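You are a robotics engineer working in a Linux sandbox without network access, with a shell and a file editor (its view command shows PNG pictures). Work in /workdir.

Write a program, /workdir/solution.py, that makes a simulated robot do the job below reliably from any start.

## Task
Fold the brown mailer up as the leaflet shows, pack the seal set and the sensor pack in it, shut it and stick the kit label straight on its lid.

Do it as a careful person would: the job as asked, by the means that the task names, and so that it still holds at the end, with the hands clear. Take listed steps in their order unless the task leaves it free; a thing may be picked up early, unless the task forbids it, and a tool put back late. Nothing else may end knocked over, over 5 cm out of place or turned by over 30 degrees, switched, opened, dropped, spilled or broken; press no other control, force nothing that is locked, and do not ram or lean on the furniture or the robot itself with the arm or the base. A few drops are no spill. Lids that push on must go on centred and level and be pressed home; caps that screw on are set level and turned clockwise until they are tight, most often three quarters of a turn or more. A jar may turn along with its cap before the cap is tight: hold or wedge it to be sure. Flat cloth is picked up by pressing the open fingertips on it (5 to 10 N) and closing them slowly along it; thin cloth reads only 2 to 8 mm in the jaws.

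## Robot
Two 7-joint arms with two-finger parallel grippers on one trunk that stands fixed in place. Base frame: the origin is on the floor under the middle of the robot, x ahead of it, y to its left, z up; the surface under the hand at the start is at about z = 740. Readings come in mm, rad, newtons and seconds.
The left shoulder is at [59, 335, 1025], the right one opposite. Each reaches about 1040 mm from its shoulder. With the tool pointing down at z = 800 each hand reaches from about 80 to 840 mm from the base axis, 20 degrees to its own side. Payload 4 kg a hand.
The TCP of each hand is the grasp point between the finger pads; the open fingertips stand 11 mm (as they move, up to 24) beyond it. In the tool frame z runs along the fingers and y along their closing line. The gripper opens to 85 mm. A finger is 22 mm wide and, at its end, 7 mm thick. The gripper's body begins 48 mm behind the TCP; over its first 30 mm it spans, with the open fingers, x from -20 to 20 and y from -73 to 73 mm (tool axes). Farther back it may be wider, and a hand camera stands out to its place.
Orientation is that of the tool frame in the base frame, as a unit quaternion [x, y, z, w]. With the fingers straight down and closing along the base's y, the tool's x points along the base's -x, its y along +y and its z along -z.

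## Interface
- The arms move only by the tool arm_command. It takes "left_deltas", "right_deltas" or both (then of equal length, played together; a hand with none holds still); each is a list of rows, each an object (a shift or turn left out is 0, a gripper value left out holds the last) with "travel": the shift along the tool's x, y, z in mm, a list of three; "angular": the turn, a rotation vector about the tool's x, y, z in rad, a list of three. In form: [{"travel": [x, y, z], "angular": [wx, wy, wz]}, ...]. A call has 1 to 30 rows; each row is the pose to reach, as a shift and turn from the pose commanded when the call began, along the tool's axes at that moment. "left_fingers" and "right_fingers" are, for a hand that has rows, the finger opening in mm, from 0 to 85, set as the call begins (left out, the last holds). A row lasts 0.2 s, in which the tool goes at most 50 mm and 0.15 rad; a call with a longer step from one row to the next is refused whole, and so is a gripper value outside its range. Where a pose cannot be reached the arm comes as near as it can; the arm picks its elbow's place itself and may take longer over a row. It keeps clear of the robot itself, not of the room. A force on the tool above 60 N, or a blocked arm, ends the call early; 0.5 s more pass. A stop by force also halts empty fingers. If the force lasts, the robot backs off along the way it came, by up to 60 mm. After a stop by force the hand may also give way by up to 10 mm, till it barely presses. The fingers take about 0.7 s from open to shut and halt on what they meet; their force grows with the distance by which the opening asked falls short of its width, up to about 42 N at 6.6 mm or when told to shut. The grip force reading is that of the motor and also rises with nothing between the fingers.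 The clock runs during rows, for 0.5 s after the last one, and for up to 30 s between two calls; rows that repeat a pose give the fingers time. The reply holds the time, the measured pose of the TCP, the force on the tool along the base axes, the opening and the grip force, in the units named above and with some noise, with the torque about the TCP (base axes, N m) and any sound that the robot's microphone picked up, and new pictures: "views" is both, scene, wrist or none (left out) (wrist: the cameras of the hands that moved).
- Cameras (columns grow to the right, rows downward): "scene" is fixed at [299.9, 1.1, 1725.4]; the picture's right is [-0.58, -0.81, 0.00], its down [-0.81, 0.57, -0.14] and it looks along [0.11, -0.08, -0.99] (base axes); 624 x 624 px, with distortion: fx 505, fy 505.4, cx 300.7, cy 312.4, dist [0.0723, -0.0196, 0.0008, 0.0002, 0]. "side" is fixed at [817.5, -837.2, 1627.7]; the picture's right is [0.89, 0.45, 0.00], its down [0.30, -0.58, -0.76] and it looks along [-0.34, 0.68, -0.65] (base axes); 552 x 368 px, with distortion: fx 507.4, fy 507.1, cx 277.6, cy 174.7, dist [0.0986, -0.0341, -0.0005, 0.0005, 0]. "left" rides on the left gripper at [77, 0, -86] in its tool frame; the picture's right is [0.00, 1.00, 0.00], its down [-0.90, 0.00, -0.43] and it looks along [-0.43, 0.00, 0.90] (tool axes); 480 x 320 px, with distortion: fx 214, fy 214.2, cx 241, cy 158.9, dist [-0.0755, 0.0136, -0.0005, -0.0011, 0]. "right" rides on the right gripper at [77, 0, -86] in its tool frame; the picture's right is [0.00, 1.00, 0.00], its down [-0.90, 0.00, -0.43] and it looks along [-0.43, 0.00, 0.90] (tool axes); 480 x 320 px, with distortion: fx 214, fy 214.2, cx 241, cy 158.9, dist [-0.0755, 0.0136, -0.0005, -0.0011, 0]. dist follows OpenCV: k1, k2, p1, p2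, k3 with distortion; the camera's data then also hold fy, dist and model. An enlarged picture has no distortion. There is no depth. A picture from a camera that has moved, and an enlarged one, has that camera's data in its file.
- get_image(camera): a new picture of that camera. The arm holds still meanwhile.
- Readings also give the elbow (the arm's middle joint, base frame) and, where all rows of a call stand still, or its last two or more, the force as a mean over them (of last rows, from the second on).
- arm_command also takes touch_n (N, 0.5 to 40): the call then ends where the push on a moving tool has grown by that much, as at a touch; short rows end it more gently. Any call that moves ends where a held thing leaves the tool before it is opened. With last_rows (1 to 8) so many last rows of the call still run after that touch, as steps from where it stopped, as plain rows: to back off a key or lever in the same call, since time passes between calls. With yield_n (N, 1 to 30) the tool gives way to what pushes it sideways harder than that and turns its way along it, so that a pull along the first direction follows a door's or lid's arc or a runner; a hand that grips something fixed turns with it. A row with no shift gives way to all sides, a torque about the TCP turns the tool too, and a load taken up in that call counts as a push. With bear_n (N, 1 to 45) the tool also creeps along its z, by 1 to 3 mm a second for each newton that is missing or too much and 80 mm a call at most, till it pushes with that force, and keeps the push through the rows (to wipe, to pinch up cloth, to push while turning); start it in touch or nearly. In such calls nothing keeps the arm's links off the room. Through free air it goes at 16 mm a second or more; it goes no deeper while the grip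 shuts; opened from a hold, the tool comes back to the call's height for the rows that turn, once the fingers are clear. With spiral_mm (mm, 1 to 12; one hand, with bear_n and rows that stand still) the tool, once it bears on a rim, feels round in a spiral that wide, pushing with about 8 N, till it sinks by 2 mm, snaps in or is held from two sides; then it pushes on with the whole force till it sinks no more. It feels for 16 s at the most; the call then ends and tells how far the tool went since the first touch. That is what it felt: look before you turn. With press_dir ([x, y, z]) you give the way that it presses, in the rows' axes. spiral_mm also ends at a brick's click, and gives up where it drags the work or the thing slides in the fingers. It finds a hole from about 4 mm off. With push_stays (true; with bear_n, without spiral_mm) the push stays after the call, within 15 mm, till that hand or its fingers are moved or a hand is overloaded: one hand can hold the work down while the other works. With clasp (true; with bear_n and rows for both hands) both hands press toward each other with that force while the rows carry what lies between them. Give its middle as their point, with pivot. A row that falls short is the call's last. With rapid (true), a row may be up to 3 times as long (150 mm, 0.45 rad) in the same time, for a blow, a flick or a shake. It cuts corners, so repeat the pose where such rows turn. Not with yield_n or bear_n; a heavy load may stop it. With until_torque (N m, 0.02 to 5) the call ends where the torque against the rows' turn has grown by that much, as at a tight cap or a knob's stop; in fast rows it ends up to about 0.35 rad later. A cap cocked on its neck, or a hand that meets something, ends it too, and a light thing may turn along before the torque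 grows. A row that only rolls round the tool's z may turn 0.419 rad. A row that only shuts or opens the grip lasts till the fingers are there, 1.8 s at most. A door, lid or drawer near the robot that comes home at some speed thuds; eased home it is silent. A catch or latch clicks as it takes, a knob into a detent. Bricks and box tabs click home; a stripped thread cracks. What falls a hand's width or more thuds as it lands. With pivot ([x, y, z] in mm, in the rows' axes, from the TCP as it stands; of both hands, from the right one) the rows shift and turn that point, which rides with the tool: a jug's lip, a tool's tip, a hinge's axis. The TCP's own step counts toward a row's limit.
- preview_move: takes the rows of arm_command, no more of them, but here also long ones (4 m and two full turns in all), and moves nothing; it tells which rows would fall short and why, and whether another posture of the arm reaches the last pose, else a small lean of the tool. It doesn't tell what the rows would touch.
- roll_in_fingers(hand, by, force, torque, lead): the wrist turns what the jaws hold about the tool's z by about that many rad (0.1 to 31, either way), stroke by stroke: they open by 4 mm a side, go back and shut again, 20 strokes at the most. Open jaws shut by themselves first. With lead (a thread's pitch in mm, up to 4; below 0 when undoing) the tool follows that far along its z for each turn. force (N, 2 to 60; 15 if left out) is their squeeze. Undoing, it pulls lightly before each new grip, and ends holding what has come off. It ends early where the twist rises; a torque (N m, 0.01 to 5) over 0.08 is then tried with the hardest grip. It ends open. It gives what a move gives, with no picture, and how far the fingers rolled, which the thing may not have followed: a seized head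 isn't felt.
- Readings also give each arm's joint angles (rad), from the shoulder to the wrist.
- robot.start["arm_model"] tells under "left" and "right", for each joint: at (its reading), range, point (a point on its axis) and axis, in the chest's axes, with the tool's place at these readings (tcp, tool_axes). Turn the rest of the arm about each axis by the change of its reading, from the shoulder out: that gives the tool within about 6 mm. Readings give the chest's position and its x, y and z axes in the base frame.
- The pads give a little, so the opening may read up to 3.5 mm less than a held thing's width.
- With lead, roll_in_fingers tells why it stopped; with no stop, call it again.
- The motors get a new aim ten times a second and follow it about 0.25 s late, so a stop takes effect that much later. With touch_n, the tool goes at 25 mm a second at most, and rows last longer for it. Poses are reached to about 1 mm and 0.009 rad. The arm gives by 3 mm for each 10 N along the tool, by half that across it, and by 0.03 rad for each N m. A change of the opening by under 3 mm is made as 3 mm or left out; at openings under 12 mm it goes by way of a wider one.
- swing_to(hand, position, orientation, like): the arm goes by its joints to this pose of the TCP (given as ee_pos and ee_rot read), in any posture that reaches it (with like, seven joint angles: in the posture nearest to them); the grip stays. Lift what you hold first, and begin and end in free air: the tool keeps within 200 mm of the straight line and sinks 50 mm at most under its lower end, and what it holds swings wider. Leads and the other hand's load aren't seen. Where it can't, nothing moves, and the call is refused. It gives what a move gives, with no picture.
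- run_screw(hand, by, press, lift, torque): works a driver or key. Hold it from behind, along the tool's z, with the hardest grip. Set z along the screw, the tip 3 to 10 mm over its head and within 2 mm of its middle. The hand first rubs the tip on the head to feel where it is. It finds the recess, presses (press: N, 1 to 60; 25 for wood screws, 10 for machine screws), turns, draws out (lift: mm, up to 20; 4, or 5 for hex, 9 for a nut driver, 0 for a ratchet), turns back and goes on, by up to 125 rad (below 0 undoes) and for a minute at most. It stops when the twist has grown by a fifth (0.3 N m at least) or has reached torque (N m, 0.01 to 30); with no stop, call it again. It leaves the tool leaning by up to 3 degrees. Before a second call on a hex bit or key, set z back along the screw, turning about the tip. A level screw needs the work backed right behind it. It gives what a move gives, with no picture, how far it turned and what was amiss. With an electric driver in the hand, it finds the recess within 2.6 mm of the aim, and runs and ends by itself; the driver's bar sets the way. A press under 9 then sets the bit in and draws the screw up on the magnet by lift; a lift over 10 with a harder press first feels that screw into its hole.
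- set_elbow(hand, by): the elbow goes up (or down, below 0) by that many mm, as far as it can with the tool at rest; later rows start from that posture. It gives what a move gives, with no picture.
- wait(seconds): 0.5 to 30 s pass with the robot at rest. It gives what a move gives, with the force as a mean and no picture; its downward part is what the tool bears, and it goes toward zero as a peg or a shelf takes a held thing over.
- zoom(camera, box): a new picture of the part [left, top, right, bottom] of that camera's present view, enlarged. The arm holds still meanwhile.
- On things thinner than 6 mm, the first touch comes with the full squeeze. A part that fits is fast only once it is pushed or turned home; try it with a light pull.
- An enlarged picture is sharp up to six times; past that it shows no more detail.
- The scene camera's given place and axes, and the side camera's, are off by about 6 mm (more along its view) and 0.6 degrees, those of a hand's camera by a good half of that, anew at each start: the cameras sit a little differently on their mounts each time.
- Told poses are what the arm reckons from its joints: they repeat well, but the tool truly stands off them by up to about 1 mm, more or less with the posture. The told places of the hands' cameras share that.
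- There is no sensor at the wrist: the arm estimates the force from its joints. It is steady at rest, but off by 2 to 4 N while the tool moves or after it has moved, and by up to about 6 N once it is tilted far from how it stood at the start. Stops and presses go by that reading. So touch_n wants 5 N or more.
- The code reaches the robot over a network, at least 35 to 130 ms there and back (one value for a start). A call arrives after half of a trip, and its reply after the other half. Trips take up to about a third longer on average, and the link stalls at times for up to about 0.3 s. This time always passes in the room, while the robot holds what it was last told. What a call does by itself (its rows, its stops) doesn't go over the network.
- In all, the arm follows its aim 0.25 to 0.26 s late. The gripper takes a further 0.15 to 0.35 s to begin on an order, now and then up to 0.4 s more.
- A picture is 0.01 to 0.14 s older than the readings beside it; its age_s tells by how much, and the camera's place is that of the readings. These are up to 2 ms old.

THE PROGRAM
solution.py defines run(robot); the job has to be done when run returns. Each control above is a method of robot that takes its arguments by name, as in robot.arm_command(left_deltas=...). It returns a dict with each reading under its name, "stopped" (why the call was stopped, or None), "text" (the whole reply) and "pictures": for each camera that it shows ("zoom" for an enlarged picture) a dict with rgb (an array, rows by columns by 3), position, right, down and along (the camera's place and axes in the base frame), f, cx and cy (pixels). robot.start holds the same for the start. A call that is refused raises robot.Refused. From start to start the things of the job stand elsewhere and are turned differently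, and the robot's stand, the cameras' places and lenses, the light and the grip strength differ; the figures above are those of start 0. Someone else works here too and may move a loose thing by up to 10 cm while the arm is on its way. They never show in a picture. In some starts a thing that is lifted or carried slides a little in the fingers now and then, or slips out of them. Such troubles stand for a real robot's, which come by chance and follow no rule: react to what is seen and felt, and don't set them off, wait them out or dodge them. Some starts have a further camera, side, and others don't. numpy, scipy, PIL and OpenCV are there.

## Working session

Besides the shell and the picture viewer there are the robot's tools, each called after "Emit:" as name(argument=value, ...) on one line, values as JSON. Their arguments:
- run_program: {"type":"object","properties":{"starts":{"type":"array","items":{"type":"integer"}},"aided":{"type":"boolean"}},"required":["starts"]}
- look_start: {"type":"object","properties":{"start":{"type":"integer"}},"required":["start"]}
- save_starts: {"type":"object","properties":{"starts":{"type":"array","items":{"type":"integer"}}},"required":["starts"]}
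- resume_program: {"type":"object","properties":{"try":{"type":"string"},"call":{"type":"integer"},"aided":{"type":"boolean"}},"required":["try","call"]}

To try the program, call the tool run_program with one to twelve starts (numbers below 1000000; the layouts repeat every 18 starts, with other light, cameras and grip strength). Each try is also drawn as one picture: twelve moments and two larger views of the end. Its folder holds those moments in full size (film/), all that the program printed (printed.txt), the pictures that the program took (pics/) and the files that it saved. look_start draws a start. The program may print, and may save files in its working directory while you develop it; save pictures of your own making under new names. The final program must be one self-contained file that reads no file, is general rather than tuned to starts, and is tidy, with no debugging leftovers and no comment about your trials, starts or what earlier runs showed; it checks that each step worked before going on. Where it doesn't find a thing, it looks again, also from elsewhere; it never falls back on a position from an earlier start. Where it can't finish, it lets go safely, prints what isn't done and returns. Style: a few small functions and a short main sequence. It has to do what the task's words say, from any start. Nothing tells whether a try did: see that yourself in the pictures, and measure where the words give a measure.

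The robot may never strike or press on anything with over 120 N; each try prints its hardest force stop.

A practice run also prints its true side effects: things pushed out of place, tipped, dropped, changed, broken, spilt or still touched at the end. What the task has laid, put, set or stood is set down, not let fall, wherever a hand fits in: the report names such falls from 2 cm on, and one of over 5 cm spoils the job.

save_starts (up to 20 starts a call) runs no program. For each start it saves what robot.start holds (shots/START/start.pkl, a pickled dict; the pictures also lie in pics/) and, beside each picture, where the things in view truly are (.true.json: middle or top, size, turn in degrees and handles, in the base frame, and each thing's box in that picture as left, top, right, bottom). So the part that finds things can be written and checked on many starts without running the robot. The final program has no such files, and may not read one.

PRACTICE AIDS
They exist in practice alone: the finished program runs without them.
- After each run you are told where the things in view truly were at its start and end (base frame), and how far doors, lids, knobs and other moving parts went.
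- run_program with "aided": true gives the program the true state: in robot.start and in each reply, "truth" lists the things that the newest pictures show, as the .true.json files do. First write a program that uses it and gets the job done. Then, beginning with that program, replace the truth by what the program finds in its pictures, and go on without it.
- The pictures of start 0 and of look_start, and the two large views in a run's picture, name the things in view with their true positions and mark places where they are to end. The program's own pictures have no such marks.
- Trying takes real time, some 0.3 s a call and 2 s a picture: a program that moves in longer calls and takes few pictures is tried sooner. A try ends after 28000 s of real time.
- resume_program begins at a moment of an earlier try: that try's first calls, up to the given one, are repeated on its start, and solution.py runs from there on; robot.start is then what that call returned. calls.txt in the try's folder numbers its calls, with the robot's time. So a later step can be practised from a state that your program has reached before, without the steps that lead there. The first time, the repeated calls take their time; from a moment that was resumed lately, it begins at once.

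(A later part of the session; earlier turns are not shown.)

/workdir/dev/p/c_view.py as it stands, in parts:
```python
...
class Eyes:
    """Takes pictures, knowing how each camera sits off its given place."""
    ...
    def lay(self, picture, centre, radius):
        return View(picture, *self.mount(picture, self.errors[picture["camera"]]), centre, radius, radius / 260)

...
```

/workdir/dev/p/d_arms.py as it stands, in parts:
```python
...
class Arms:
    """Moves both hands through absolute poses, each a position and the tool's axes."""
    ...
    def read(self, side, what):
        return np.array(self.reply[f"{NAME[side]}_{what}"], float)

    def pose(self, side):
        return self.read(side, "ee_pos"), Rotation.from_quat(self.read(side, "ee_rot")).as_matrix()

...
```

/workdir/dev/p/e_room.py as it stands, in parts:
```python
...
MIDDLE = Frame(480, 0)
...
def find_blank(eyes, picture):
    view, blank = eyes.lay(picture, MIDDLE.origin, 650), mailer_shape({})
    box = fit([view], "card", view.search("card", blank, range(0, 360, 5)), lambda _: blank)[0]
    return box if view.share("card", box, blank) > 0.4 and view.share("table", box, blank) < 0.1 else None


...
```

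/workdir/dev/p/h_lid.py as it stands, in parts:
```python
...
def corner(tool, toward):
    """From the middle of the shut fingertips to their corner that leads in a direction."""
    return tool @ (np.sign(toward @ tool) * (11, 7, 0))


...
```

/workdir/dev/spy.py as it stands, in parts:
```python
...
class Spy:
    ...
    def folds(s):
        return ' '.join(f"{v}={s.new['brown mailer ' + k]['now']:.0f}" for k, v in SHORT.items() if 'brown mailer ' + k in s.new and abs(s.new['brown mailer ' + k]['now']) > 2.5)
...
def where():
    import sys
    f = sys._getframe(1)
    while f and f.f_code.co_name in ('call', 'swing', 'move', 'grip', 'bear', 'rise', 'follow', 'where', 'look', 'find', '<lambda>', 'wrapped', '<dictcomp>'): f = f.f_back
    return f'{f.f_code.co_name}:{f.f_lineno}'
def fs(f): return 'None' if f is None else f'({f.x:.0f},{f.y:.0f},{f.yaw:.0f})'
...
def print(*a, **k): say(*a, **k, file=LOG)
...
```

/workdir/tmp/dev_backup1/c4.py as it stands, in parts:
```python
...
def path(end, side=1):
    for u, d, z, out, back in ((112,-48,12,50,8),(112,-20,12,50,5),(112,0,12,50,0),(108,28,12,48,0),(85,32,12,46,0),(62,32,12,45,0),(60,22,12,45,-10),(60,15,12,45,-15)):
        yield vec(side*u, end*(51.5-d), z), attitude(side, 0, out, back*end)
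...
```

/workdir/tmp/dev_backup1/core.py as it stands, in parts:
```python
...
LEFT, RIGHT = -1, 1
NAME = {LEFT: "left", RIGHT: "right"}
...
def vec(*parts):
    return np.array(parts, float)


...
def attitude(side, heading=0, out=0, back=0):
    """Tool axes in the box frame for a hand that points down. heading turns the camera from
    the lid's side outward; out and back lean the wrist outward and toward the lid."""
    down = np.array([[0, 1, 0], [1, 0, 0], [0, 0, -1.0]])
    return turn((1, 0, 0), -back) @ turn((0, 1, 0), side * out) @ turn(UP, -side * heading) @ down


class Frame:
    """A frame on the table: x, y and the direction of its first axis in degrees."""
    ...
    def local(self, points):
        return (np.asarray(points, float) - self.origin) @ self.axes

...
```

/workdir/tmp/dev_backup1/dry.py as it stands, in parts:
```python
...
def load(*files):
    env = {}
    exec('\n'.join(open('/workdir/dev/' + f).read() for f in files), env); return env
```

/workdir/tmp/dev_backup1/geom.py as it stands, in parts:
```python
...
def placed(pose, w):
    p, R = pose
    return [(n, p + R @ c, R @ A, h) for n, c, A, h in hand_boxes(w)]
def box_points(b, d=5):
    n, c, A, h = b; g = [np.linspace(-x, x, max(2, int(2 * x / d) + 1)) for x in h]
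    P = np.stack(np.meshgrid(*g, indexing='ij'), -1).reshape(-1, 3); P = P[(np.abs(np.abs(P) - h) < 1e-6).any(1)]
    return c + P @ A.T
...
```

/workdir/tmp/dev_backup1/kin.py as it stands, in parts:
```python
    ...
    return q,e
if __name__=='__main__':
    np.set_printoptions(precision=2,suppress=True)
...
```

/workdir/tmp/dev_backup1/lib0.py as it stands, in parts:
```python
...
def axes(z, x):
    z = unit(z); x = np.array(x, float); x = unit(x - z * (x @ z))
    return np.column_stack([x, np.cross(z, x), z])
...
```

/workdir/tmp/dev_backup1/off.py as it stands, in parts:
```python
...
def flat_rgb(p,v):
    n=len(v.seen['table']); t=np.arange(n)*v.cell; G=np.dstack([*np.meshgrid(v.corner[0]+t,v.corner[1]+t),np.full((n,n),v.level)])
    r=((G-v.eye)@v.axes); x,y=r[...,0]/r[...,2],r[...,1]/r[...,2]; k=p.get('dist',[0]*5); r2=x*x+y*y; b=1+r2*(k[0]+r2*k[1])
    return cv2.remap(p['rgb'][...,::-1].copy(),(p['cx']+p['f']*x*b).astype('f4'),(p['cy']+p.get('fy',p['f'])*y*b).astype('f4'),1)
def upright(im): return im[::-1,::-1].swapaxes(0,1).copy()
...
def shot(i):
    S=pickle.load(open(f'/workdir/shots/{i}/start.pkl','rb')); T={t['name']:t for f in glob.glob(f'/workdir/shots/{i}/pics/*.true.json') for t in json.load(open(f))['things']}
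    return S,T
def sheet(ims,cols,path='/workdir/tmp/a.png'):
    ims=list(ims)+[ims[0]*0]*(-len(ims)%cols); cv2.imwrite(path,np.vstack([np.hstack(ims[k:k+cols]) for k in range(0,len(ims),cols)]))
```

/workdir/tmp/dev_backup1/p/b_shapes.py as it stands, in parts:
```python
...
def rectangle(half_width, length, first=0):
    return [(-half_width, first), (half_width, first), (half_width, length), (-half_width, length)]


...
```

```bash
cd /workdir/runs; tail -n +8 056_start0/log.txt; echo;  tail -n +8 056_start3/log.txt
```

```text
 #146 t268 fold_ears:767 (373,73,255) err[1.2 0.  0.5] right front ear~84 right back ear~14 | lid=11 lfe=-28 lbe=-21
   !#154 fold_ear:756 right (row 5: joint 4 at its end ; short by 7.0 mm and 0.0 rad)
 #162 t301 fold_ears:767 (372,73,255) err[ 0.7 -0.3  0.2] right front ear~62 right back ear~85 | lfe=-28 rfe=75 lbe=-21 rbe=85
 #182 t338 fold_ears:767 (372,73,255) err[ 1.  -0.   0.2] left front ear~74 left back ear~88 | lfe=76 rfe=75 lbe=87 rbe=85
 #202 t368 square_walls:782 (371,73,255) err[ 1.4 -0.3  0.1] front~80 back~80 | lfe=76 rfe=75 lbe=87 rbe=85
 #225 t410 curl_side:846 (374,70,256) err[ 3.2  0.1 -0.1] left outer~41 | F=89 B=78 lid=11 lfe=85 rfe=75 lbe=87 rbe=85
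   !#230 lock_side:876 left (row 3: joint 4 at its end ; short by 5.0 mm and 0.07 rad) | stopped in row 3 (left hand): left
   !#231 lock_side:876 left (row 1: joint 4 at its end ; short by 5.0 mm and 0.07 rad)
   !#232 press_tab:858 left (row 1: joint 4 at its end ; short by 11.0 mm and 0.105 rad)
   !#234 press_tab:861 left (row 1: joint 4 at its end ; short by 12.0 mm and 0.105 rad)
   !#235 press_tab:863 left (row 1: joint 4 at its end ; short by 10.0 mm and 0.105 rad)
   !#236 press_tab:864 left (row 1: joint 4 at its end ; short by 10.0 mm and 0.105 rad)
   !#237 press_tab:858 left (row 1: joint 4 at its end ; short by 10.0 mm and 0.105 rad)
   !#239 press_tab:861 left (row 1: joint 4 at its end ; short by 12.0 mm and 0.105 rad)
   !#240 press_tab:863 left (row 1: joint 4 at its end ; short by 10.0 mm and 0.105 rad)
   !#241 press_tab:864 left (row 1: joint 4 at its end ; short by 10.0 mm and 0.105 rad)
   !#242 press_tab:858 left (row 1: joint 4 at its end ; short by 10.0 mm and 0.105 rad)
   !#244 press_tab:861 left (row 1: joint 4 at its end ; short by 12.0 mm and 0.105 rad)
   !#245 press_tab:863 left (row 1: joint 4 at its end ; short by 10.0 mm and 0.105 rad)
   !#246 press_tab:864 left (row 1: joint 4 at its end ; short by 10.0 mm and 0.105 rad)
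   !#252 lock_side:876 left (row 4: joint 4 at its end ; short by 8.0 mm and 0.122 rad)
   !#253 press_tab:858 left (row 1: joint 4 at its end ; short by 9.0 mm and 0.105 rad)
   !#255 press_tab:861 left (row 1: joint 4 at its end ; short by 11.0 mm and 0.087 rad)
   !#256 press_tab:863 left (row 1: joint 4 at its end ; short by 8.0 mm and 0.087 rad)
   !#257 press_tab:864 left (row 1: joint 4 at its end ; short by 7.0 mm and 0.087 rad)
   !#258 press_tab:858 left (row 1: joint 4 at its end ; short by 7.0 mm and 0.087 rad)
   !#260 press_tab:861 left (row 1: joint 4 at its end ; short by 9.0 mm and 0.07 rad)
   !#261 press_tab:863 left (row 1: joint 4 at its end ; short by 6.0 mm and 0.07 rad)
   !#262 press_tab:864 left (row 1: joint 4 at its end ; short by 6.0 mm and 0.07 rad)
   !#263 press_tab:858 left (row 1: joint 4 at its end ; short by 6.0 mm and 0.07 rad)
   !#265 press_tab:861 left (row 1: joint 4 at its end ; short by 8.0 mm and 0.07 rad)
   !#266 press_tab:863 left (row 1: joint 4 at its end ; short by 6.0 mm and 0.07 rad)
   !#267 press_tab:864 left (row 1: joint 4 at its end ; short by 6.0 mm and 0.07 rad)
Not done: could not lock the left side; the steps after it are left undone too.

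 #164 t313 fold_ears:767 (415,0,269) err[ 0.8 -1.3  0. ] right front ear~73 right back ear~75 | lfe=-33 rfe=76 lbe=-23 rbe=83
 #184 t351 fold_ears:767 (416,0,269) err[ 0.8 -1.  -0.2] left front ear~73 left back ear~86 | lfe=78 rfe=76 lbe=85 rbe=83
 #204 t382 square_walls:782 (416,-0,269) err[ 0.6 -1.3  0.1] front~81 back~83 | lfe=78 rfe=76 lbe=85 rbe=83
 #227 t425 curl_side:846 (417,0,269) err[ 0.7 -0.9 -0.2] left outer~43 | F=89 B=80 lid=8 lfe=89 rfe=77 lbe=85 rbe=83
   !#241 press_tab:861 heard: click
 #277 t514 curl_side:846 (417,-1,269) err[ 0.  -1.1 -0.1] right outer~42 | F=90 B=88 lfe=89 rfe=88 lbe=89 rbe=84 lO=90 lT=80 lI=99
   !#286 press_tab:861 heard: click | stopped in row 3 (right hand): left
 #325 look_around:524 sens None err
 #328 look_around:524 sens None err
 #331 look_around:524 sens None err
Not done: it found no way there; nothing moved; the steps after it are left undone too.
```

```bash
cd /workdir/runs; head -8 056_start0/log.txt; tail -22 056_start3/joints.txt | cut -c1-190; ls -la --time-style=full-iso 056_start3 | head -12; ls 056_start3/pics | wc -l; tail -3 056_start3/calls.txt | cut -c1-300; ls -l --time-style=full-iso ../solution.py
```

```text
 #20 make_room:641 kit  (508,-304,-80) err[ 0.1  1.2 -0.7]
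places turn(388,32,-90) front(410,32,-90) back(392,32,-90) sides(412,32,-90) lid(435,0,-90)
 #71 t129 fold_front:710 (419,32,270) err[ 0.9 -0.7  0.1] front~79 | lfe=-34 rfe=-34
 #92 t167 lift_back:720 (389,33,269) err[ 1.5  0.2 -0. ] back~2 | F=79 lid=4 lfe=-34
 #101 t183 lift_back:720 (385,32,268) err[1.6 0.4 0.1] back~30 | F=79 B=23 lid=10 lfe=-34
 #115 t219 fold_back:743 (381,33,267) err[ 1.  -0.7  0. ] back~86 | lfe=-34 lbe=-21 rbe=-21
   !#134 fold_ear:754 stopped in row 9 (right hand): the force on the tool passed its limit at 60 N (the readings are from after the stop)
 #146 t268 fold_ears:767 (373,73,255) err[1.2 0.  0.5] right front ear~84 right back ear~14 | lid=11 lfe=-28 lbe=-21
316 park:472 l [421. 267. 963.] -0.93 0.49 -1.14 1.89 -3.02 -0.98 2.94 F[-0. -2.  1.] w57 | r [ 412. -268.  963.] -0.27 0.24 -0.17 1.95 -0.36 1.02 0.28 F[-1.  2. -0.] w0 |
317 park:474 l [423. 267. 963.] -0.29 0.27 -0.20 1.91 -0.35 1.03 0.30 F[-1. -2.  1.] w57 | r [ 412. -269.  963.] -0.27 0.24 -0.17 1.95 -0.36 1.02 0.28 F[-2.  2.  0.] w0 |
319 lies_well:907 l [370.  -0. 911.] 1.43 0.39 0.43 2.04 0.50 0.55 -1.44 F[-1. -0.  0.] w57 | r [ 412. -269.  963.] -0.27 0.24 -0.17 1.95 -0.36 1.02 0.28 F[-2.  2.  2.] w0 |
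321 park:472 l [422. 266. 963.] -0.28 0.27 -0.20 1.91 -0.35 1.03 0.29 F[ 1. -1.  2.] w57 | r [ 412. -268.  963.] -0.27 0.24 -0.17 1.95 -0.36 1.02 0.28 F[-2.  2.  2.] w0 |
322 park:474 l [422. 266. 963.] -0.27 0.27 -0.20 1.91 -0.34 1.03 0.29 F[ 0. -0.  1.] w57 | r [ 412. -269.  963.] -0.27 0.24 -0.17 1.95 -0.36 1.02 0.28 F[-2.  2.  2.] w0 |
323 look_around:523 l [ 450.  331. 1045.] -0.06 0.21 -0.07 1.63 0.02 1.30 -0.53 F[-1. -1. -0.] w57 | r [ 412. -269.  963.] -0.27 0.24 -0.17 1.95 -0.36 1.02 0.28 F[-2.  2.  2.] w0 |
326 look_around:523 l [ 560.  450. 1044.] -0.24 0.50 0.00 1.20 -0.00 1.44 -0.28 F[-1. -2. -1.] w57 | r [ 412. -269.  963.] -0.27 0.24 -0.17 1.95 -0.36 1.02 0.28 F[-2.  2.  1.] w0 |
329 look_around:523 l [ 350.  449. 1044.] -0.35 0.03 0.04 1.84 -0.00 1.27 -0.12 F[ 2. -2.  2.] w57 | r [ 412. -268.  963.] -0.27 0.24 -0.17 1.95 -0.36 1.02 0.28 F[-1.  2.  1.] w0 |
332 look_around:523 l [ 540.  199. 1044.] 0.17 0.47 -0.16 1.26 0.07 1.42 -0.84 F[-0. -0.  1.] w57 | r [ 412. -269.  963.] -0.27 0.24 -0.17 1.95 -0.36 1.02 0.28 F[-1.  3.  1.] w0 |
336 pick:604 l [528. 391. 840.] -0.33 0.49 -0.18 2.21 0.17 -0.04 0.02 F[-1.  0. -0.] w65 | r [ 412. -269.  963.] -0.27 0.24 -0.17 1.95 -0.36 1.02 0.28 F[-1.  2.  2.] w0 |
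338 pick:608 l [528. 391. 791.] -0.27 0.62 -0.10 2.25 0.17 -0.21 0.03 F[-1. -1.  1.] w65 | r [ 412. -269.  963.] -0.27 0.24 -0.17 1.95 -0.36 1.02 0.28 F[-1.  2.  2.] w0 |
339 pick:609 l [529. 390. 769.] -0.25 0.69 -0.08 2.25 0.16 -0.28 0.04 F[-1.  0.  0.] w65 | r [ 412. -269.  963.] -0.27 0.24 -0.17 1.95 -0.36 1.02 0.28 F[-1.  2.  2.] w0 |
340 pick:609 l [528. 390. 769.] -0.25 0.69 -0.08 2.25 0.16 -0.28 0.04 F[-1.  0.  1.] w39 | r [ 412. -269.  963.] -0.27 0.24 -0.17 1.95 -0.36 1.02 0.28 F[-1.  3.  2.] w0 |
341 pack_in:925 l [400. 189. 790.] 0.41 0.60 -0.26 2.53 -0.83 -0.56 0.25 F[ 0. -1.  1.] w39 | r [ 412. -268.  963.] -0.27 0.24 -0.17 1.95 -0.36 1.02 0.28 F[-1.  2.  2.] w0 |
343 pack_in:928 l [402. -13. 829.] 0.75 0.56 -0.24 2.22 -1.16 -0.38 0.26 F[-2. -1.  1.] w39 | r [ 412. -269.  963.] -0.27 0.24 -0.17 1.95 -0.36 1.02 0.28 F[-1.  2.  2.] w0 |
344 pack_in:929 l [408. -27. 776.] 0.71 0.74 -0.32 2.19 -0.97 -0.51 0.07 F[-1. -0.  0.] w39 | r [ 412. -269.  963.] -0.27 0.24 -0.17 1.95 -0.36 1.02 0.28 F[-1.  2.  2.] w0 |
345 pack_in:930 l [408. -27. 776.] 0.71 0.74 -0.32 2.19 -0.97 -0.51 0.07 F[-1. -0.  0.] w48 | r [ 412. -269.  963.] -0.27 0.24 -0.17 1.95 -0.36 1.02 0.28 F[-1.  2.  2.] w0 |
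346 pack_in:932 l [383.  -2. 863.] 0.87 0.43 -0.10 2.26 -1.38 -0.28 0.43 F[-1. -1. -0.] w48 | r [ 412. -269.  963.] -0.27 0.24 -0.17 1.95 -0.36 1.02 0.28 F[-1.  2.  2.] w0 |
347 park:472 l [421. 267. 964.] -1.02 0.77 -1.52 1.89 -2.63 -1.09 2.52 F[-0. -1. -1.] w48 | r [ 412. -269.  963.] -0.27 0.24 -0.17 1.95 -0.36 1.02 0.28 F[-2.  3.  1.] w0 |
348 let_go:1108 l [422. 267. 963.] -1.02 0.78 -1.52 1.89 -2.63 -1.09 2.52 F[-0. -1. -1.] w72 | r [ 412. -269.  963.] -0.27 0.24 -0.17 1.95 -0.36 1.02 0.28 F[-2.  3.  0.] w0 |
349 let_go:1108 l [422. 267. 963.] -1.02 0.78 -1.52 1.89 -2.63 -1.09 2.52 F[-0. -1. -1.] w72 | r [ 412. -269.  963.] -0.27 0.24 -0.17 1.95 -0.36 1.02 0.28 F[-2.  3.  1.] w25 |
350 let_go:1109 l [ 421.  267. 1093.] -1.05 0.73 -1.78 1.59 -2.69 -1.47 2.46 F[-1. -1.  0.] w72 | r [ 411. -269. 1092.] -0.27 0.11 -0.16 1.66 -0.34 1.42 0.15 F[-0.  1. -1.] w25 |
total 1448
drwxr-xr-x  4 agent agent    4096 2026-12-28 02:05:10.765857938 +0000 .
drwxr-xr-x 63 agent agent    4096 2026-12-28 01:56:06.713834991 +0000 ..
-rw-r--r--  1 agent agent    7750 1970-01-01 00:00:00.000000000 +0000 calls.txt
drwxr-xr-x  2 agent agent    4096 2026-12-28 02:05:10.593857931 +0000 film
-rw-r--r--  1 agent agent 1146539 1970-01-01 00:00:00.000000000 +0000 film.png
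-rw-r--r--  1 agent agent   43908 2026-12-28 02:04:52.406150505 +0000 joints.txt
-rw-r--r--  1 agent agent    1480 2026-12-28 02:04:49.753857052 +0000 log.txt
drwxr-xr-x  2 agent agent   12288 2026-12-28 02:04:39.347187395 +0000 pics
-rw-r--r--  1 agent agent      88 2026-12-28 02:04:52.406150505 +0000 printed.txt
-rw-r--r--  1 agent agent   62127 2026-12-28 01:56:06.716558333 +0000 solution.py
-rw-r--r--  1 agent agent     527 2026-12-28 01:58:13.443221455 +0000 st101.pkl
198
348 637.6 s arm_command
349 639.5 s arm_command
350 640.9 s arm_command
-rw-r--r-- 1 agent agent 62127 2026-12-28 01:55:48.925834241 +0000 ../solution.py
```

View /workdir/runs/056_start0/film.png

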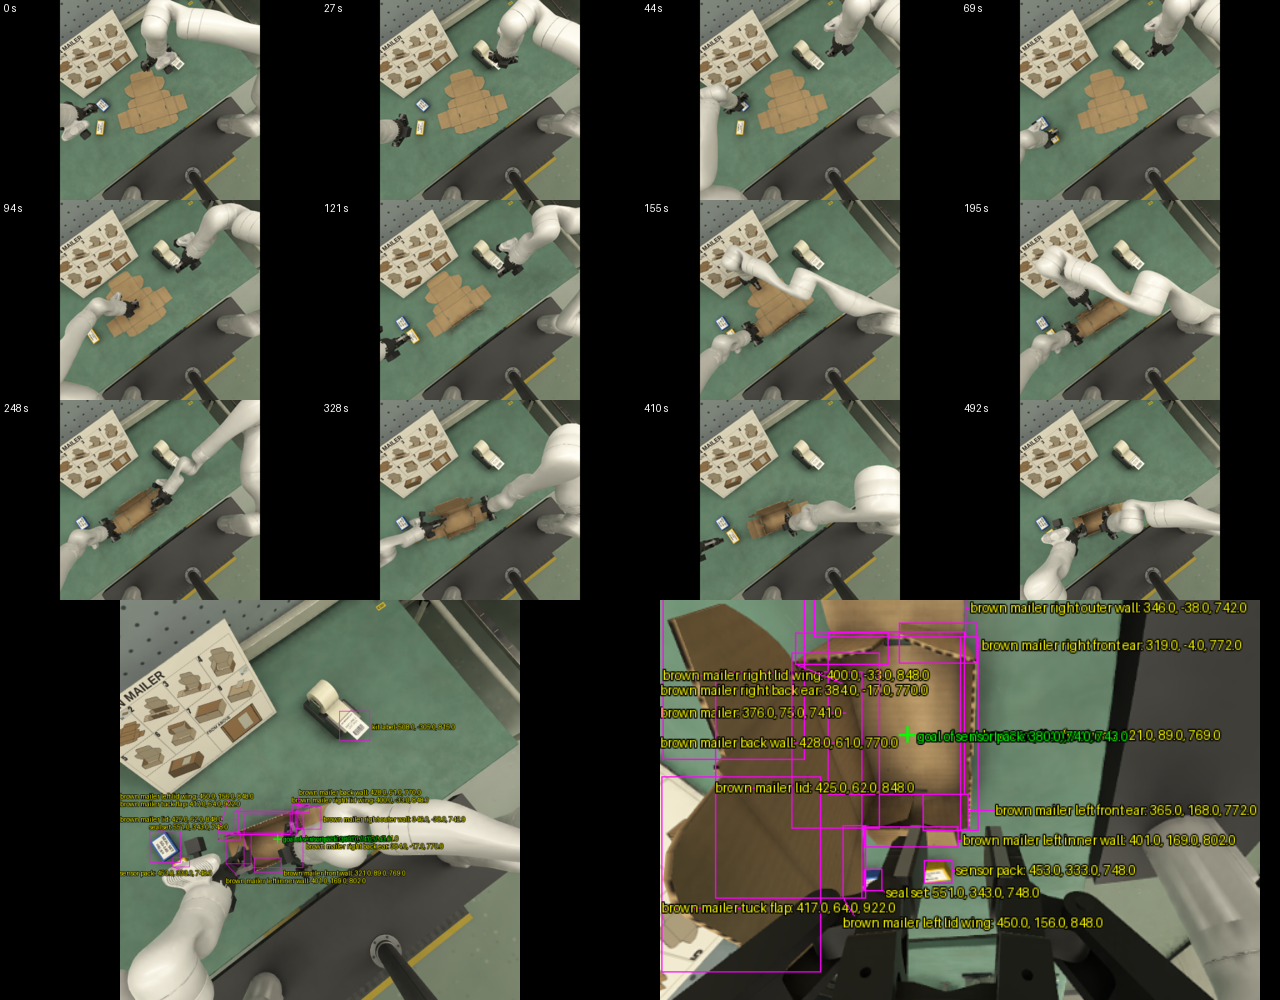

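```bash
cd /workdir/runs; grep "^13[0-9]" 056_start0/joints.txt | cut -c1-20,95-200; cat ../dev/dry.py | head -80; grep -n "^31[0-6]" 056_start3/joints.txt | cut -c1-100
```

```text
130 fold_ear:754 l [ r [307. -94. 773.] -0.22 0.86 -0.56 2.28 -0.88 0.31 0.60 F[-0.  1.  1.] w0 |
131 fold_ear:755 l [ r [381. -47. 770.] -0.36 1.11 -0.70 2.08 -0.88 0.36 0.69 F[3. 1. 0.] w0 |
132 fold_ear:756 l [ r [ 414. -162.  880.] -0.37 0.52 -0.46 2.11 -0.68 0.65 0.53 F[1. 2. 1.] w0 |
134 fold_ear:754 l [[ 528. -127.  797.] -0.34 1.02 -0.44 1.67 -0.70 0.81 0.56 F[-0.  1.  2.] w0 |
135 fold_ear:755 l [ r [449. -46. 770.] -0.59 1.43 -1.13 2.18 -0.79 -0.29 1.14 F[1. 1. 3.] w0 |
136 fold_ear:756 l [ r [ 413. -167.  876.] -0.65 0.73 -0.62 2.13 -0.79 0.68 0.83 F[2. 1. 1.] w0 |
137 withdraw:676 l [r [ 413. -167.  986.] -0.69 0.45 -0.63 2.03 -0.76 0.99 0.59 F[1. 2. 0.] w0 |
138 park:472 l [416. 414. -237.  963.] -0.42 0.27 -0.47 1.94 -0.28 0.97 0.12 F[0. 2. 1.] w0 |
139 park:474 l [416.4. -237.  963.] -0.42 0.27 -0.47 1.94 -0.28 0.97 0.12 F[0. 2. 1.] w0 |
"""Dry run: integrates the rows, prints the gaps between hands and card."""
import sys; sys.path.insert(0, '/workdir/dev')
import geom as G
import numpy as np
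from scipy.spatial.transform import Rotation as Ro
N = {'left': -1, 'right': 1}
class Dry:
    Refused = Exception; hands = True
    def __init__(s, box, poses, ang, limit=8, skip=()):
        s.box, s.ang, s.limit, s.skip = box, dict(ang), limit, set(skip)
        s.P = {n: poses[k] for n, k in N.items()}; s.w = {'left': 0., 'right': 0.}; s.n = 0; s.start = s.reply(); s.calls = 0; s.T = {}
    def reply(s):
        r = {'stopped': None, 'text': '', 't': 0, 'pictures': {}}
        for n in N:
            r[n + '_ee_pos'] = s.P[n][0].tolist(); r[n + '_ee_rot'] = Ro.from_matrix(s.P[n][1]).as_quat().tolist()
            r[n + '_grip_width'] = s.w[n]; r[n + '_force'] = [0, 0, 0]; r[n + '_joint angles'] = [0] * 7; r[n + '_grip_force'] = 0
        return r
    def hand(s, n):
        p, R = s.P[n]; return G.placed((s.box.local(p), s.box.axes.T @ R), s.w[n])
    def arm_command(s, **a):
        s.n += 1; P0 = dict(s.P); best = {}; reach = []
        pans = {k: G.panel_points(k, p) for k, p in G.panels(s.ang).items() if k not in s.skip}
        for n in N:
            if n + '_fingers' in a: s.w[n] = a[n + '_fingers']
        count = max(len(a.get(n + '_deltas', [])) for n in N); last = {}
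        for i in range(count):
            moved = False
            for n in N:
                if n + '_deltas' in a:
                    d = a[n + '_deltas'][i]; p, R = P0[n]
                    assert np.linalg.norm(p + R @ d['travel'] - s.P[n][0]) < 50.01
                    new = (p + R @ d['travel'], R @ Ro.from_rotvec(d['angular']).as_matrix()); old = s.P[n]
                    if i and np.allclose(new[0], old[0]) and np.allclose(new[1], old[1]): continue
                    moved = True
                    for k in ((0.5, 1) if np.linalg.norm(new[0] - old[0]) > 16 else (1,)):
                        s.P[n] = (old[0] + k * (new[0] - old[0]), new[1]); H = s.hand(n)
                        for name, Q in pans.items():
                            c = Q.mean(0); r = np.linalg.norm(Q - c, axis=1).max()
                            for b in H:
                                if np.linalg.norm(b[1] - c) - r - np.linalg.norm(b[3]) < s.limit:
                                    g = float(G.sdf(b, Q).min()) - 1.4
                                    if g < best.get((n, name), (s.limit,))[0]: best[n, name] = (g, b[0], i)
                        z = min((float(b[1][2] - np.abs(b[2][2]) @ b[3]), b[0]) for b in H if b[0] not in ('pad', 'finger'))
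                        if z[0] < best.get((n, 'table'), (s.limit,))[0]: best[n, 'table'] = (*z, i)
                    w = np.linalg.norm(new[0] - 309.5 * new[1][:, 2] - [59, -335 * N[n], 1025]); 
                    if not 265 < w < 715: reach.append(f'{n[0]}{w:.0f}')
            if moved and s.hands and np.linalg.norm(s.P['left'][0] - s.P['right'][0]) < 330 and (i % 3 == 0 or i == count - 1):
                g = G.hands_gap(s.hand('left'), s.hand('right'))
                if g[0] < best.get(('h', 'ands'), (25,))[0]: best['h', 'ands'] = (g[0], g[1] + '/' + g[2], i)
        ends = ' '.join(f"{n[0].upper()}{np.round(s.box.local(s.P[n][0] + s.P[n][1][:, 2] * G.finger_reach(s.w[n]))).astype(int).tolist()}w{s.w[n]:.0f}" for n in N if n + '_deltas' in a)
        if best or reach: print(f'#{s.n} {ends} ({count}):', ' '.join(f'{k[0][0]}.{k[1]}={v[0]:.0f}({v[1]}@{v[2]})' for k, v in best.items()), 'REACH ' + reach[0] + '..' + reach[-1] if reach else '')
        return s.reply()
    def state(s, *a, **k): pass
    def set(s, **k): s.ang.update(k)
    def snap(s, *a, **k): return []
def load(*files):
    env = {}
    exec('\n'.join(open('/workdir/dev/' + f).read() for f in files), env); return env
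229:310 pack_in:925 l [400. 188. 789.] 0.53 0.59 -0.11 2.53 -0.73 -0.50 0.14 F[-1. -1.  1.] w49 | r 
230:312 pack_in:928 l [403.   7. 829.] 1.10 0.68 -0.01 1.86 -2.30 -0.79 1.46 F[-1. -0. -0.] w49 | r 
231:313 pack_in:929 l [409.  22. 776.] 1.13 0.78 0.07 1.92 -2.20 -0.65 1.33 F[-2. -0.  2.] w49 | r [
232:314 pack_in:930 l [410.  22. 776.] 1.13 0.78 0.07 1.92 -2.20 -0.65 1.33 F[-2. -1.  2.] w57 | r [
233:315 pack_in:932 l [383.  -3. 863.] 1.14 0.61 -0.02 1.84 -2.37 -0.88 1.51 F[-0. -1.  1.] w57 | r 
234:316 park:472 l [421. 267. 963.] -0.93 0.49 -1.14 1.89 -3.02 -0.98 2.94 F[-0. -2.  1.] w57 | r [ 
```

```bash
cd /workdir; python3 - <<'P'
exec(open('/workdir/dev/off.py').read())
for i in range(18):
    S,T=shot(i)
    g=lambda n: (np.round(T[n]['centre'][:2]).astype(int).tolist(), round(T[n]['yaw'])) if n in T else None
    print(i,'box',g('brown mailer'),'disp',g('label dispenser'),'label',g('kit label'),'seal',g('seal set'),'sens',g('sensor pack'))
S,T=shot(0); print(T['label dispenser']); print([k for k in T if 'mailer' not in k])
P
```

```text
0 box ([368, -28], -108) disp ([592, -289], -79) label ([508, -305], -79) seal ([571, 192], -169) sens ([469, 273], 141)
1 box ([347, 5], -79) disp ([452, -301], -98) label ([368, -289], -98) seal ([482, 299], 54) sens ([406, 426], 173)
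2 box ([357, -27], -71) disp ([604, -394], -95) label ([519, -386], -95) seal ([460, 379], 177) sens ([259, 218], 160)
3 box ([340, -116], -103) disp ([533, -466], -127) label ([465, -415], -127) seal ([569, 50], -91) sens ([483, 130], -122)
4 box ([421, 29], -108) disp ([643, -286], -120) label ([569, -243], -120) seal ([475, 371], 19) sens ([625, 271], 149)
5 box ([450, -52], -128) disp ([631, -361], -72) label ([550, -387], -72) seal ([667, 173], -129) sens ([611, 409], -58)
6 box ([549, 11], 105) disp ([580, -326], -59) label ([507, -370], -59) seal ([328, 288], -137) sens ([527, 354], 108)
7 box ([332, -89], -74) disp ([576, -333], -69) label ([497, -364], -69) seal ([362, 184], 19) sens ([614, 227], 106)
8 box ([366, 74], -89) disp ([610, -265], -95) label ([525, -258], -95) seal ([653, 215], 74) sens ([493, 295], -128)
9 box ([436, -105], -83) disp None label ([617, -364], -115) seal ([527, 307], -28) sens ([298, 138], 33)
10 box ([414, -71], -108) disp ([538, -322], -112) label ([459, -290], -112) seal ([517, 258], -35) sens ([589, 106], -73)
11 box ([386, 19], -60) disp ([697, -291], -104) label ([615, -271], -104) seal ([483, 280], -77) sens ([389, 262], -52)
12 box ([366, -30], -100) disp None label ([505, -324], -120) seal ([544, 318], 38) sens ([576, 161], 102)
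13 box ([456, 98], -106) disp ([499, -284], -76) label ([416, -305], -76) seal ([349, 331], -130) sens ([536, 360], 51)
14 box ([376, 1], -119) disp ([580, -353], -72) label ([499, -378], -72) seal ([381, 303], -138) sens ([609, 104], -146)
15 box ([472, -23], -107) disp ([663, -340], -102) label ([580, -322], -102) seal ([433, 320], -65) sens ([667, 178], 58)
16 box ([490, 165], -102) disp None label ([566, -307], -87) seal ([579, 488], -169) sens ([738, 392], -7)
17 box ([333, 135], -114) disp ([471, -194], -72) label ([390, -220], -72) seal ([328, 447], 61) sens ([561, 332], -119)
{'name': 'label dispenser', 'centre': [592.0, -289.0, 797.0], 'size': [84.0, 164.0, 114.0], 'yaw': -79.0, 'tilt': 0, 'foot_top_z': [740.0, 854.0], 'box': [-10, 130, 28, 206]}
['seal set', 'sensor pack', 'kit label', 'label dispenser']
```

```bash
cd /workdir/dev; sed -n 1,200p geom.py | grep -n "def \|'" | head -60; python3 - <<'P'
import pickle
S=pickle.load(open('/workdir/shots/0/start.pkl','rb'))
print([ [round(x,2) for x in j['range']] for j in S['arm_model']['left']['joints']] if 'joints' in S['arm_model']['left'] else S['arm_model']['left'].keys())
P
```

```text
3:sys.path.insert(0, '/workdir/dev')
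5:def hand_boxes(w):
7:    def box(name, lo, hi): B.append((name, (np.array(lo, float) + hi) / 2, np.eye(3), (np.array(hi, float) - lo) / 2))
8:    def link(name, a, b, hx, t):
14:        y = o(h, h + 7); box('pad', (-11, y[0], tip - 37.5), (11, y[1], tip))
15:        y = o(h + 7, h + 13); box('finger', (-7.5, y[0], tip - 42), (7.5, y[1], tip - 6.5))
18:        link('follower', j, k, 13.5, 6); link('inner', j, (s * 13.2, -77.5), 19.5, 6); link('coupler', k, e, 13.5, 6); link('driver', e, (s * 30.6, -83.5), 8, 7)
19:    box('palm', (-18, -20, -75), (18, 20, -49)); box('palm2', (-20, -42, -105), (20, 42, -70))
21:        B.append(('base', vec(0, 0, -190), turn(UP, a), vec(33, 33, 86)))
22:    box('wrist', (-46, -46, -355), (46, 46, -265))
23:    box('backbox', (-57, -14, -120), (-31, 14, -82)); box('vision', (30, -46, -168), (80, 46, -143))
24:    B.append(('camera', vec(79, 0, -101), turn((0,1,0), -25), vec(13, 13, 13))); B.append(('bracket', vec(50, 0, -117), turn((0,1,0), -25), vec(20, 5, 4)))
26:def placed(pose, w):
29:def box_points(b, d=5):
31:    P = np.stack(np.meshgrid(*g, indexing='ij'), -1).reshape(-1, 3); P = P[(np.abs(np.abs(P) - h) < 1e-6).any(1)]
33:def sdf(b, P):
36:def hands_gap(a, b):
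37:    best = (1e9, '', '')
45:def panels(a):
48:    def child(name, par, at, out2, ang, poly):
54:    out['base'] = (*base, np.array([(-88,-51.5),(88,-51.5),(88,51.5),(-88,51.5)]))
56:    F = child('F', base, (0,-51.5), (0,-1), g('F'), rect(85, 56)); Bk = child('B', base, (0,51.5), (0,1), g('B'), rect(85, 57))
57:    L = child('lid', Bk, (0,57), (0,1), g('lid'), rect(77, 99.7)); child('tuck', L, (0,99.7), (0,1), g('tuck'), [(-72,0),(72,0),(72,30),(65,44),(50,50),(-50,50),(-65,44),(-72,30)])
59:    for s, k in ((-1,'l'), (1,'r')):
60:        child(k+'fe', F, (85*s,0), (s,0), g(k+'fe'), ear); child(k+'be', Bk, (85*s,0), (s,0), g(k+'be'), ear)
61:        child(k+'W', L, (77*s,0), (s,0), g(k+'W'), [(0.5,0),(5.5,16),(12,25),(19.5,32),(36.5,44),(44,47.5),(74.5,47.5),(92,0)])
62:        O = child(k+'O', base, (88*s,0), (s,0), g(k+'O'), rect(52.5, 57)); T = child(k+'T', O, (0,57), (0,1), g(k+'T'), rect(48, 7))
63:        child(k+'I', T, (0,7), (0,1), g(k+'I'), [(-48,0),(48,0),(45.5,54.5),(-45.5,54.5)])
66:def panel_points(name, pan):
69:        c = poly.astype('f4'); G = [(x, y) for x in np.arange(-90, 95, 4.) for y in np.arange(-52, 101, 4.) if cv2.pointPolygonTest(c, (x, y), False) > 0]
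73:def card_gaps(hand, ang, limit=6):
77:        if d[0] < limit: res.append(f'{name}:{d[1]}{d[0]}')
79:    if z[0] < limit: res.append(f'table:{z[1]}{z[0]}')
80:    return ' '.join(res)
82:    def __init__(s): Frame.__init__(s, 0, 0, 0); s.origin = vec(0, 0, 0)
84:def hand(point, tool, w=0, finger=None): return placed(LB.pose(np.array(point, float), tool, w, finger), w)
85:def arc(h, d, r, a): return np.array(h, float) + r * (np.array(d) * cos(a) + UP * sin(a))
86:def sweep(H, base, key, angles, names):
93:def wrist_reach(side, box, point, tool, w=0, finger=None):
dict_keys(['at', 'range', 'point', 'axis', 'slides', 'tcp', 'tool_axes'])
```

```bash
cd /workdir/dev; cat > sweep.py <<'E'
"""Dry run of the stages: what the hands sweep, in the mailer's frame."""
import sys; sys.path.insert(0,'/workdir/dev')
import geom as GE
exec(open('/workdir/dev/off.py').read())
class Fake:
    Refused = ZeroDivisionError
    def __init__(s, box):
        s.box=box; s.P={n: box.pose(vec(k*260,0,200), attitude(k,0,20)) for k,n in NAME.items()}; s.w={n:0. for n in NAME.values()}; s.start=s.reply(); s.rec=[]
    def reply(s):
        r={'stopped':None,'text':'click','t':0,'pictures':{}}
        for n in s.P:
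            r[n+'_ee_pos']=s.P[n][0].tolist(); r[n+'_ee_rot']=Rotation.from_matrix(s.P[n][1]).as_quat().tolist()
            r[n+'_grip_width']=max(s.w[n],2.8); r[n+'_force']=[0,0,0]; r[n+'_grip_force']=30
        return r
    def note(s,n): p,R=s.P[n]; s.rec.append((n,s.box.local(p),s.box.axes.T@R,s.w[n],who()))
    def arm_command(s,**a):
        P0=dict(s.P)
        for n in s.P:
            s.w[n]=a.get(n+'_fingers',s.w[n])
            for d in a.get(n+'_deltas',[]):
                p,R=P0[n]; s.P[n]=(p+R@d['travel'],R@Rotation.from_rotvec(d['angular']).as_matrix()); s.note(n)
        return s.reply()
    def swing_to(s,hand,position,orientation,like=None):
        s.P[hand]=(vec(*position),Rotation.from_quat(orientation).as_matrix()); s.note(hand); return s.reply()
def who():
    f=sys._getframe(3)
    while f.f_code.co_name in ('move','grip','bear','rise','swing','<lambda>','follow','<genexpr>'): f=f.f_back
    return f'{f.f_code.co_name}:{f.f_lineno}'
class FM(Mailer):
    def look(s,*d,**k):
        if 'back' in d and s.folds.get('back',0)<15: s.folds['back']=30
        return s.frame
def stage(fn,*args,folds={}):
    box=Frame(420,0); r=Fake(box); arms=Arms(r); m=FM(None,box); m.folds=dict(folds); fn(arms,m,*args); return r.rec
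def cloud(rec,top=135):
    P=[];W=[];last=None
    for n,p,R,w,name in rec:
        if last is not None and np.allclose(last[0],p,atol=3) and np.allclose(last[1],R,atol=.02): continue
        last=(p,R)
        Q=np.vstack([GE.box_points(b,12) for b in GE.placed((p,R),w)]); Q=Q[Q[:,2]<top]; P.append(Q); W+=[name]*len(Q)
    return np.vstack(P),np.array(W)
def wrists(rec): return {k:np.array([p-310*R[:,2] for m,p,R,w,_ in rec if m==n]) for k,n in NAME.items()}
ears={f'{a} {b} ear':-30 for a in ('left','right') for b in ('front','back')}
STAGES={'front':lambda:stage(fold_front),'back':lambda:stage(fold_back),'earsR':lambda:stage(fold_ears,RIGHT,folds=ears),'earsL':lambda:stage(fold_ears,LEFT,folds=ears),
 'square':lambda:stage(square_walls,folds=dict(front=80,back=80)),'rollL':lambda:stage(roll_side,LEFT),'rollR':lambda:stage(roll_side,RIGHT),'flaps':lambda:stage(fold_lid,Frame(420,0)),'shut':lambda:stage(shut_lid)}
if __name__=='__main__':
    ims=[]; out={}
    for k,f in STAGES.items():
        rec=f(); P,W=cloud(rec,280); out[k]=(P,wrists(rec))
        im=np.full((330,420,3),255,np.uint8)
        for top,c in ((125,(255,200,150)),(85,(0,200,0)),(50,(0,0,255))):
            for q in P[P[:,2]<top]: cv2.circle(im,(int(210+q[0]/2),int(210-q[1]/2)),2,c,-1)
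        for g in range(-400,401,100): cv2.line(im,(210+g//2,0),(210+g//2,330),(170,)*3); cv2.line(im,(0,210-g//2),(420,210-g//2),(170,)*3)
        cv2.rectangle(im,(166,184),(254,236),0); cv2.rectangle(im,(0,0),(419,329),0); cv2.putText(im,k,(5,20),0,.7,0,2); ims.append(im)
    sheet(ims,3); pickle.dump(out,open('/workdir/tmp/sweeps.pkl','wb'))
E
python3 sweep.py
```

```text
(no output)
```

View /workdir/tmp/a.png

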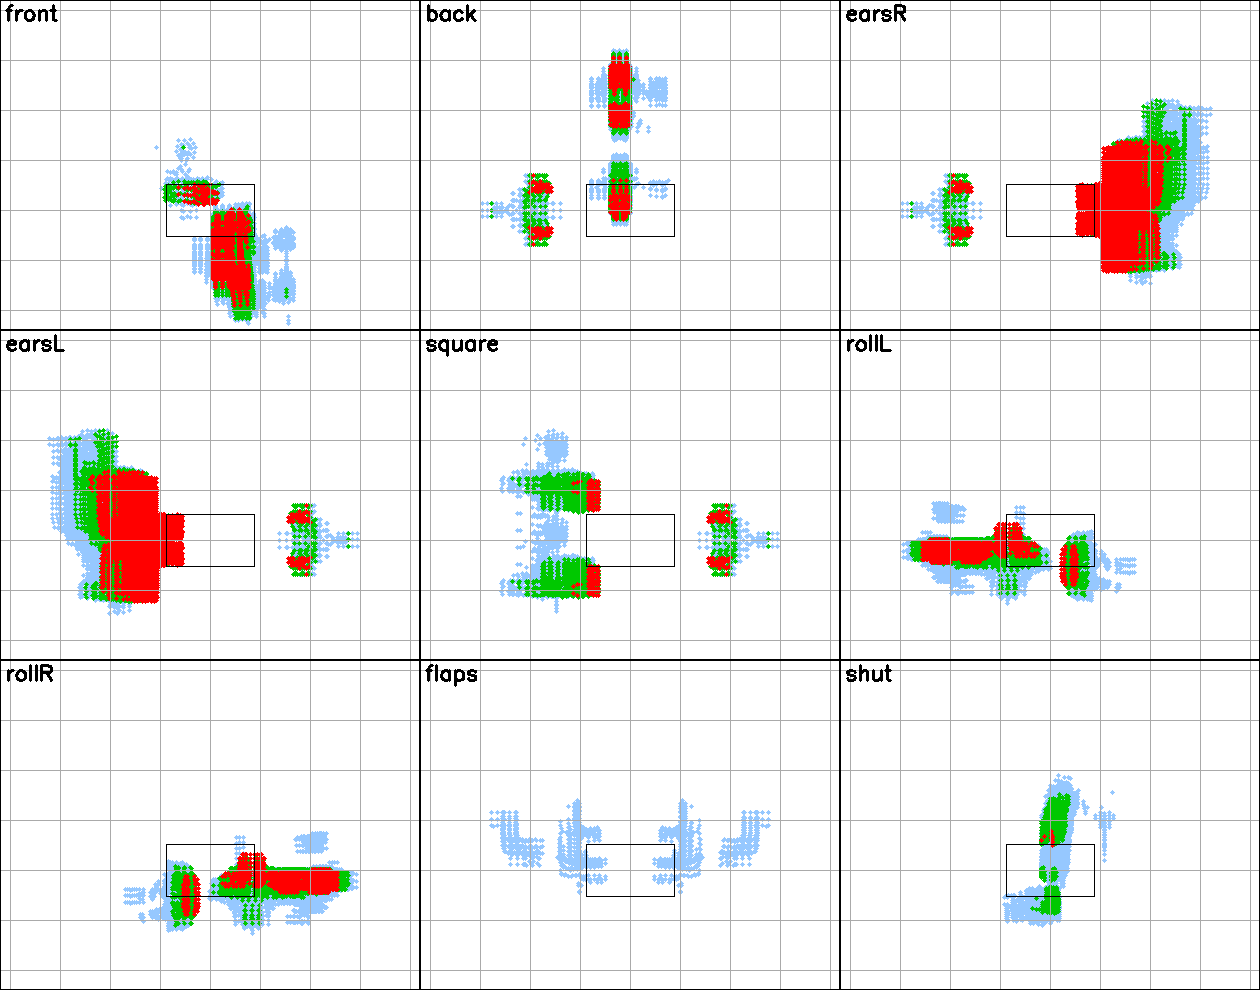

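```bash
cd /workdir/dev; cat > lay.py <<'E'
exec(open('/workdir/dev/off.py').read())
out={}; ims=[]
for i in range(18):
    best=None
    for j in (i,i+18):
        S,T=shot(j); p=dict(S['pictures']['scene'],camera='scene'); e=Eyes(None); v=e.lay(p,MIDDLE.origin,650)
        b=find_blank(e,p)
        if b is None: continue
        off=vec(*T['brown mailer']['centre'][:2])-(b.x,b.y)
        n=len(v.seen['table']); xs=v.corner[0]+np.arange(n)*v.cell+off[0]; ys=v.corner[1]+np.arange(n)*v.cell+off[1]
        im=flat_rgb(p,v); 
        if j==i:
            im=upright(cv2.warpAffine(im,np.float32([[1,0,off[0]/v.cell],[0,1,off[1]/v.cell]]),(n,n)))
            px=lambda x,y:(int(n-1-(y-v.corner[1])/v.cell),int(n-1-(x-v.corner[0])/v.cell))
            for x in range(200,901,100): cv2.line(im,px(x,-600),px(x,600),(255,0,255),1); cv2.putText(im,str(x),px(x,480),0,.35,(0,255,255))
            for y in range(-400,401,200): cv2.line(im,px(100,y),px(1000,y),(255,0,255),1)
            im=im[90:400,60:460].copy(); cv2.putText(im,str(i),(350,300),0,.8,(0,0,255),2); ims.append(im)
sheet(ims,4)
E
python3 lay.py
```

```text
(no output)
```

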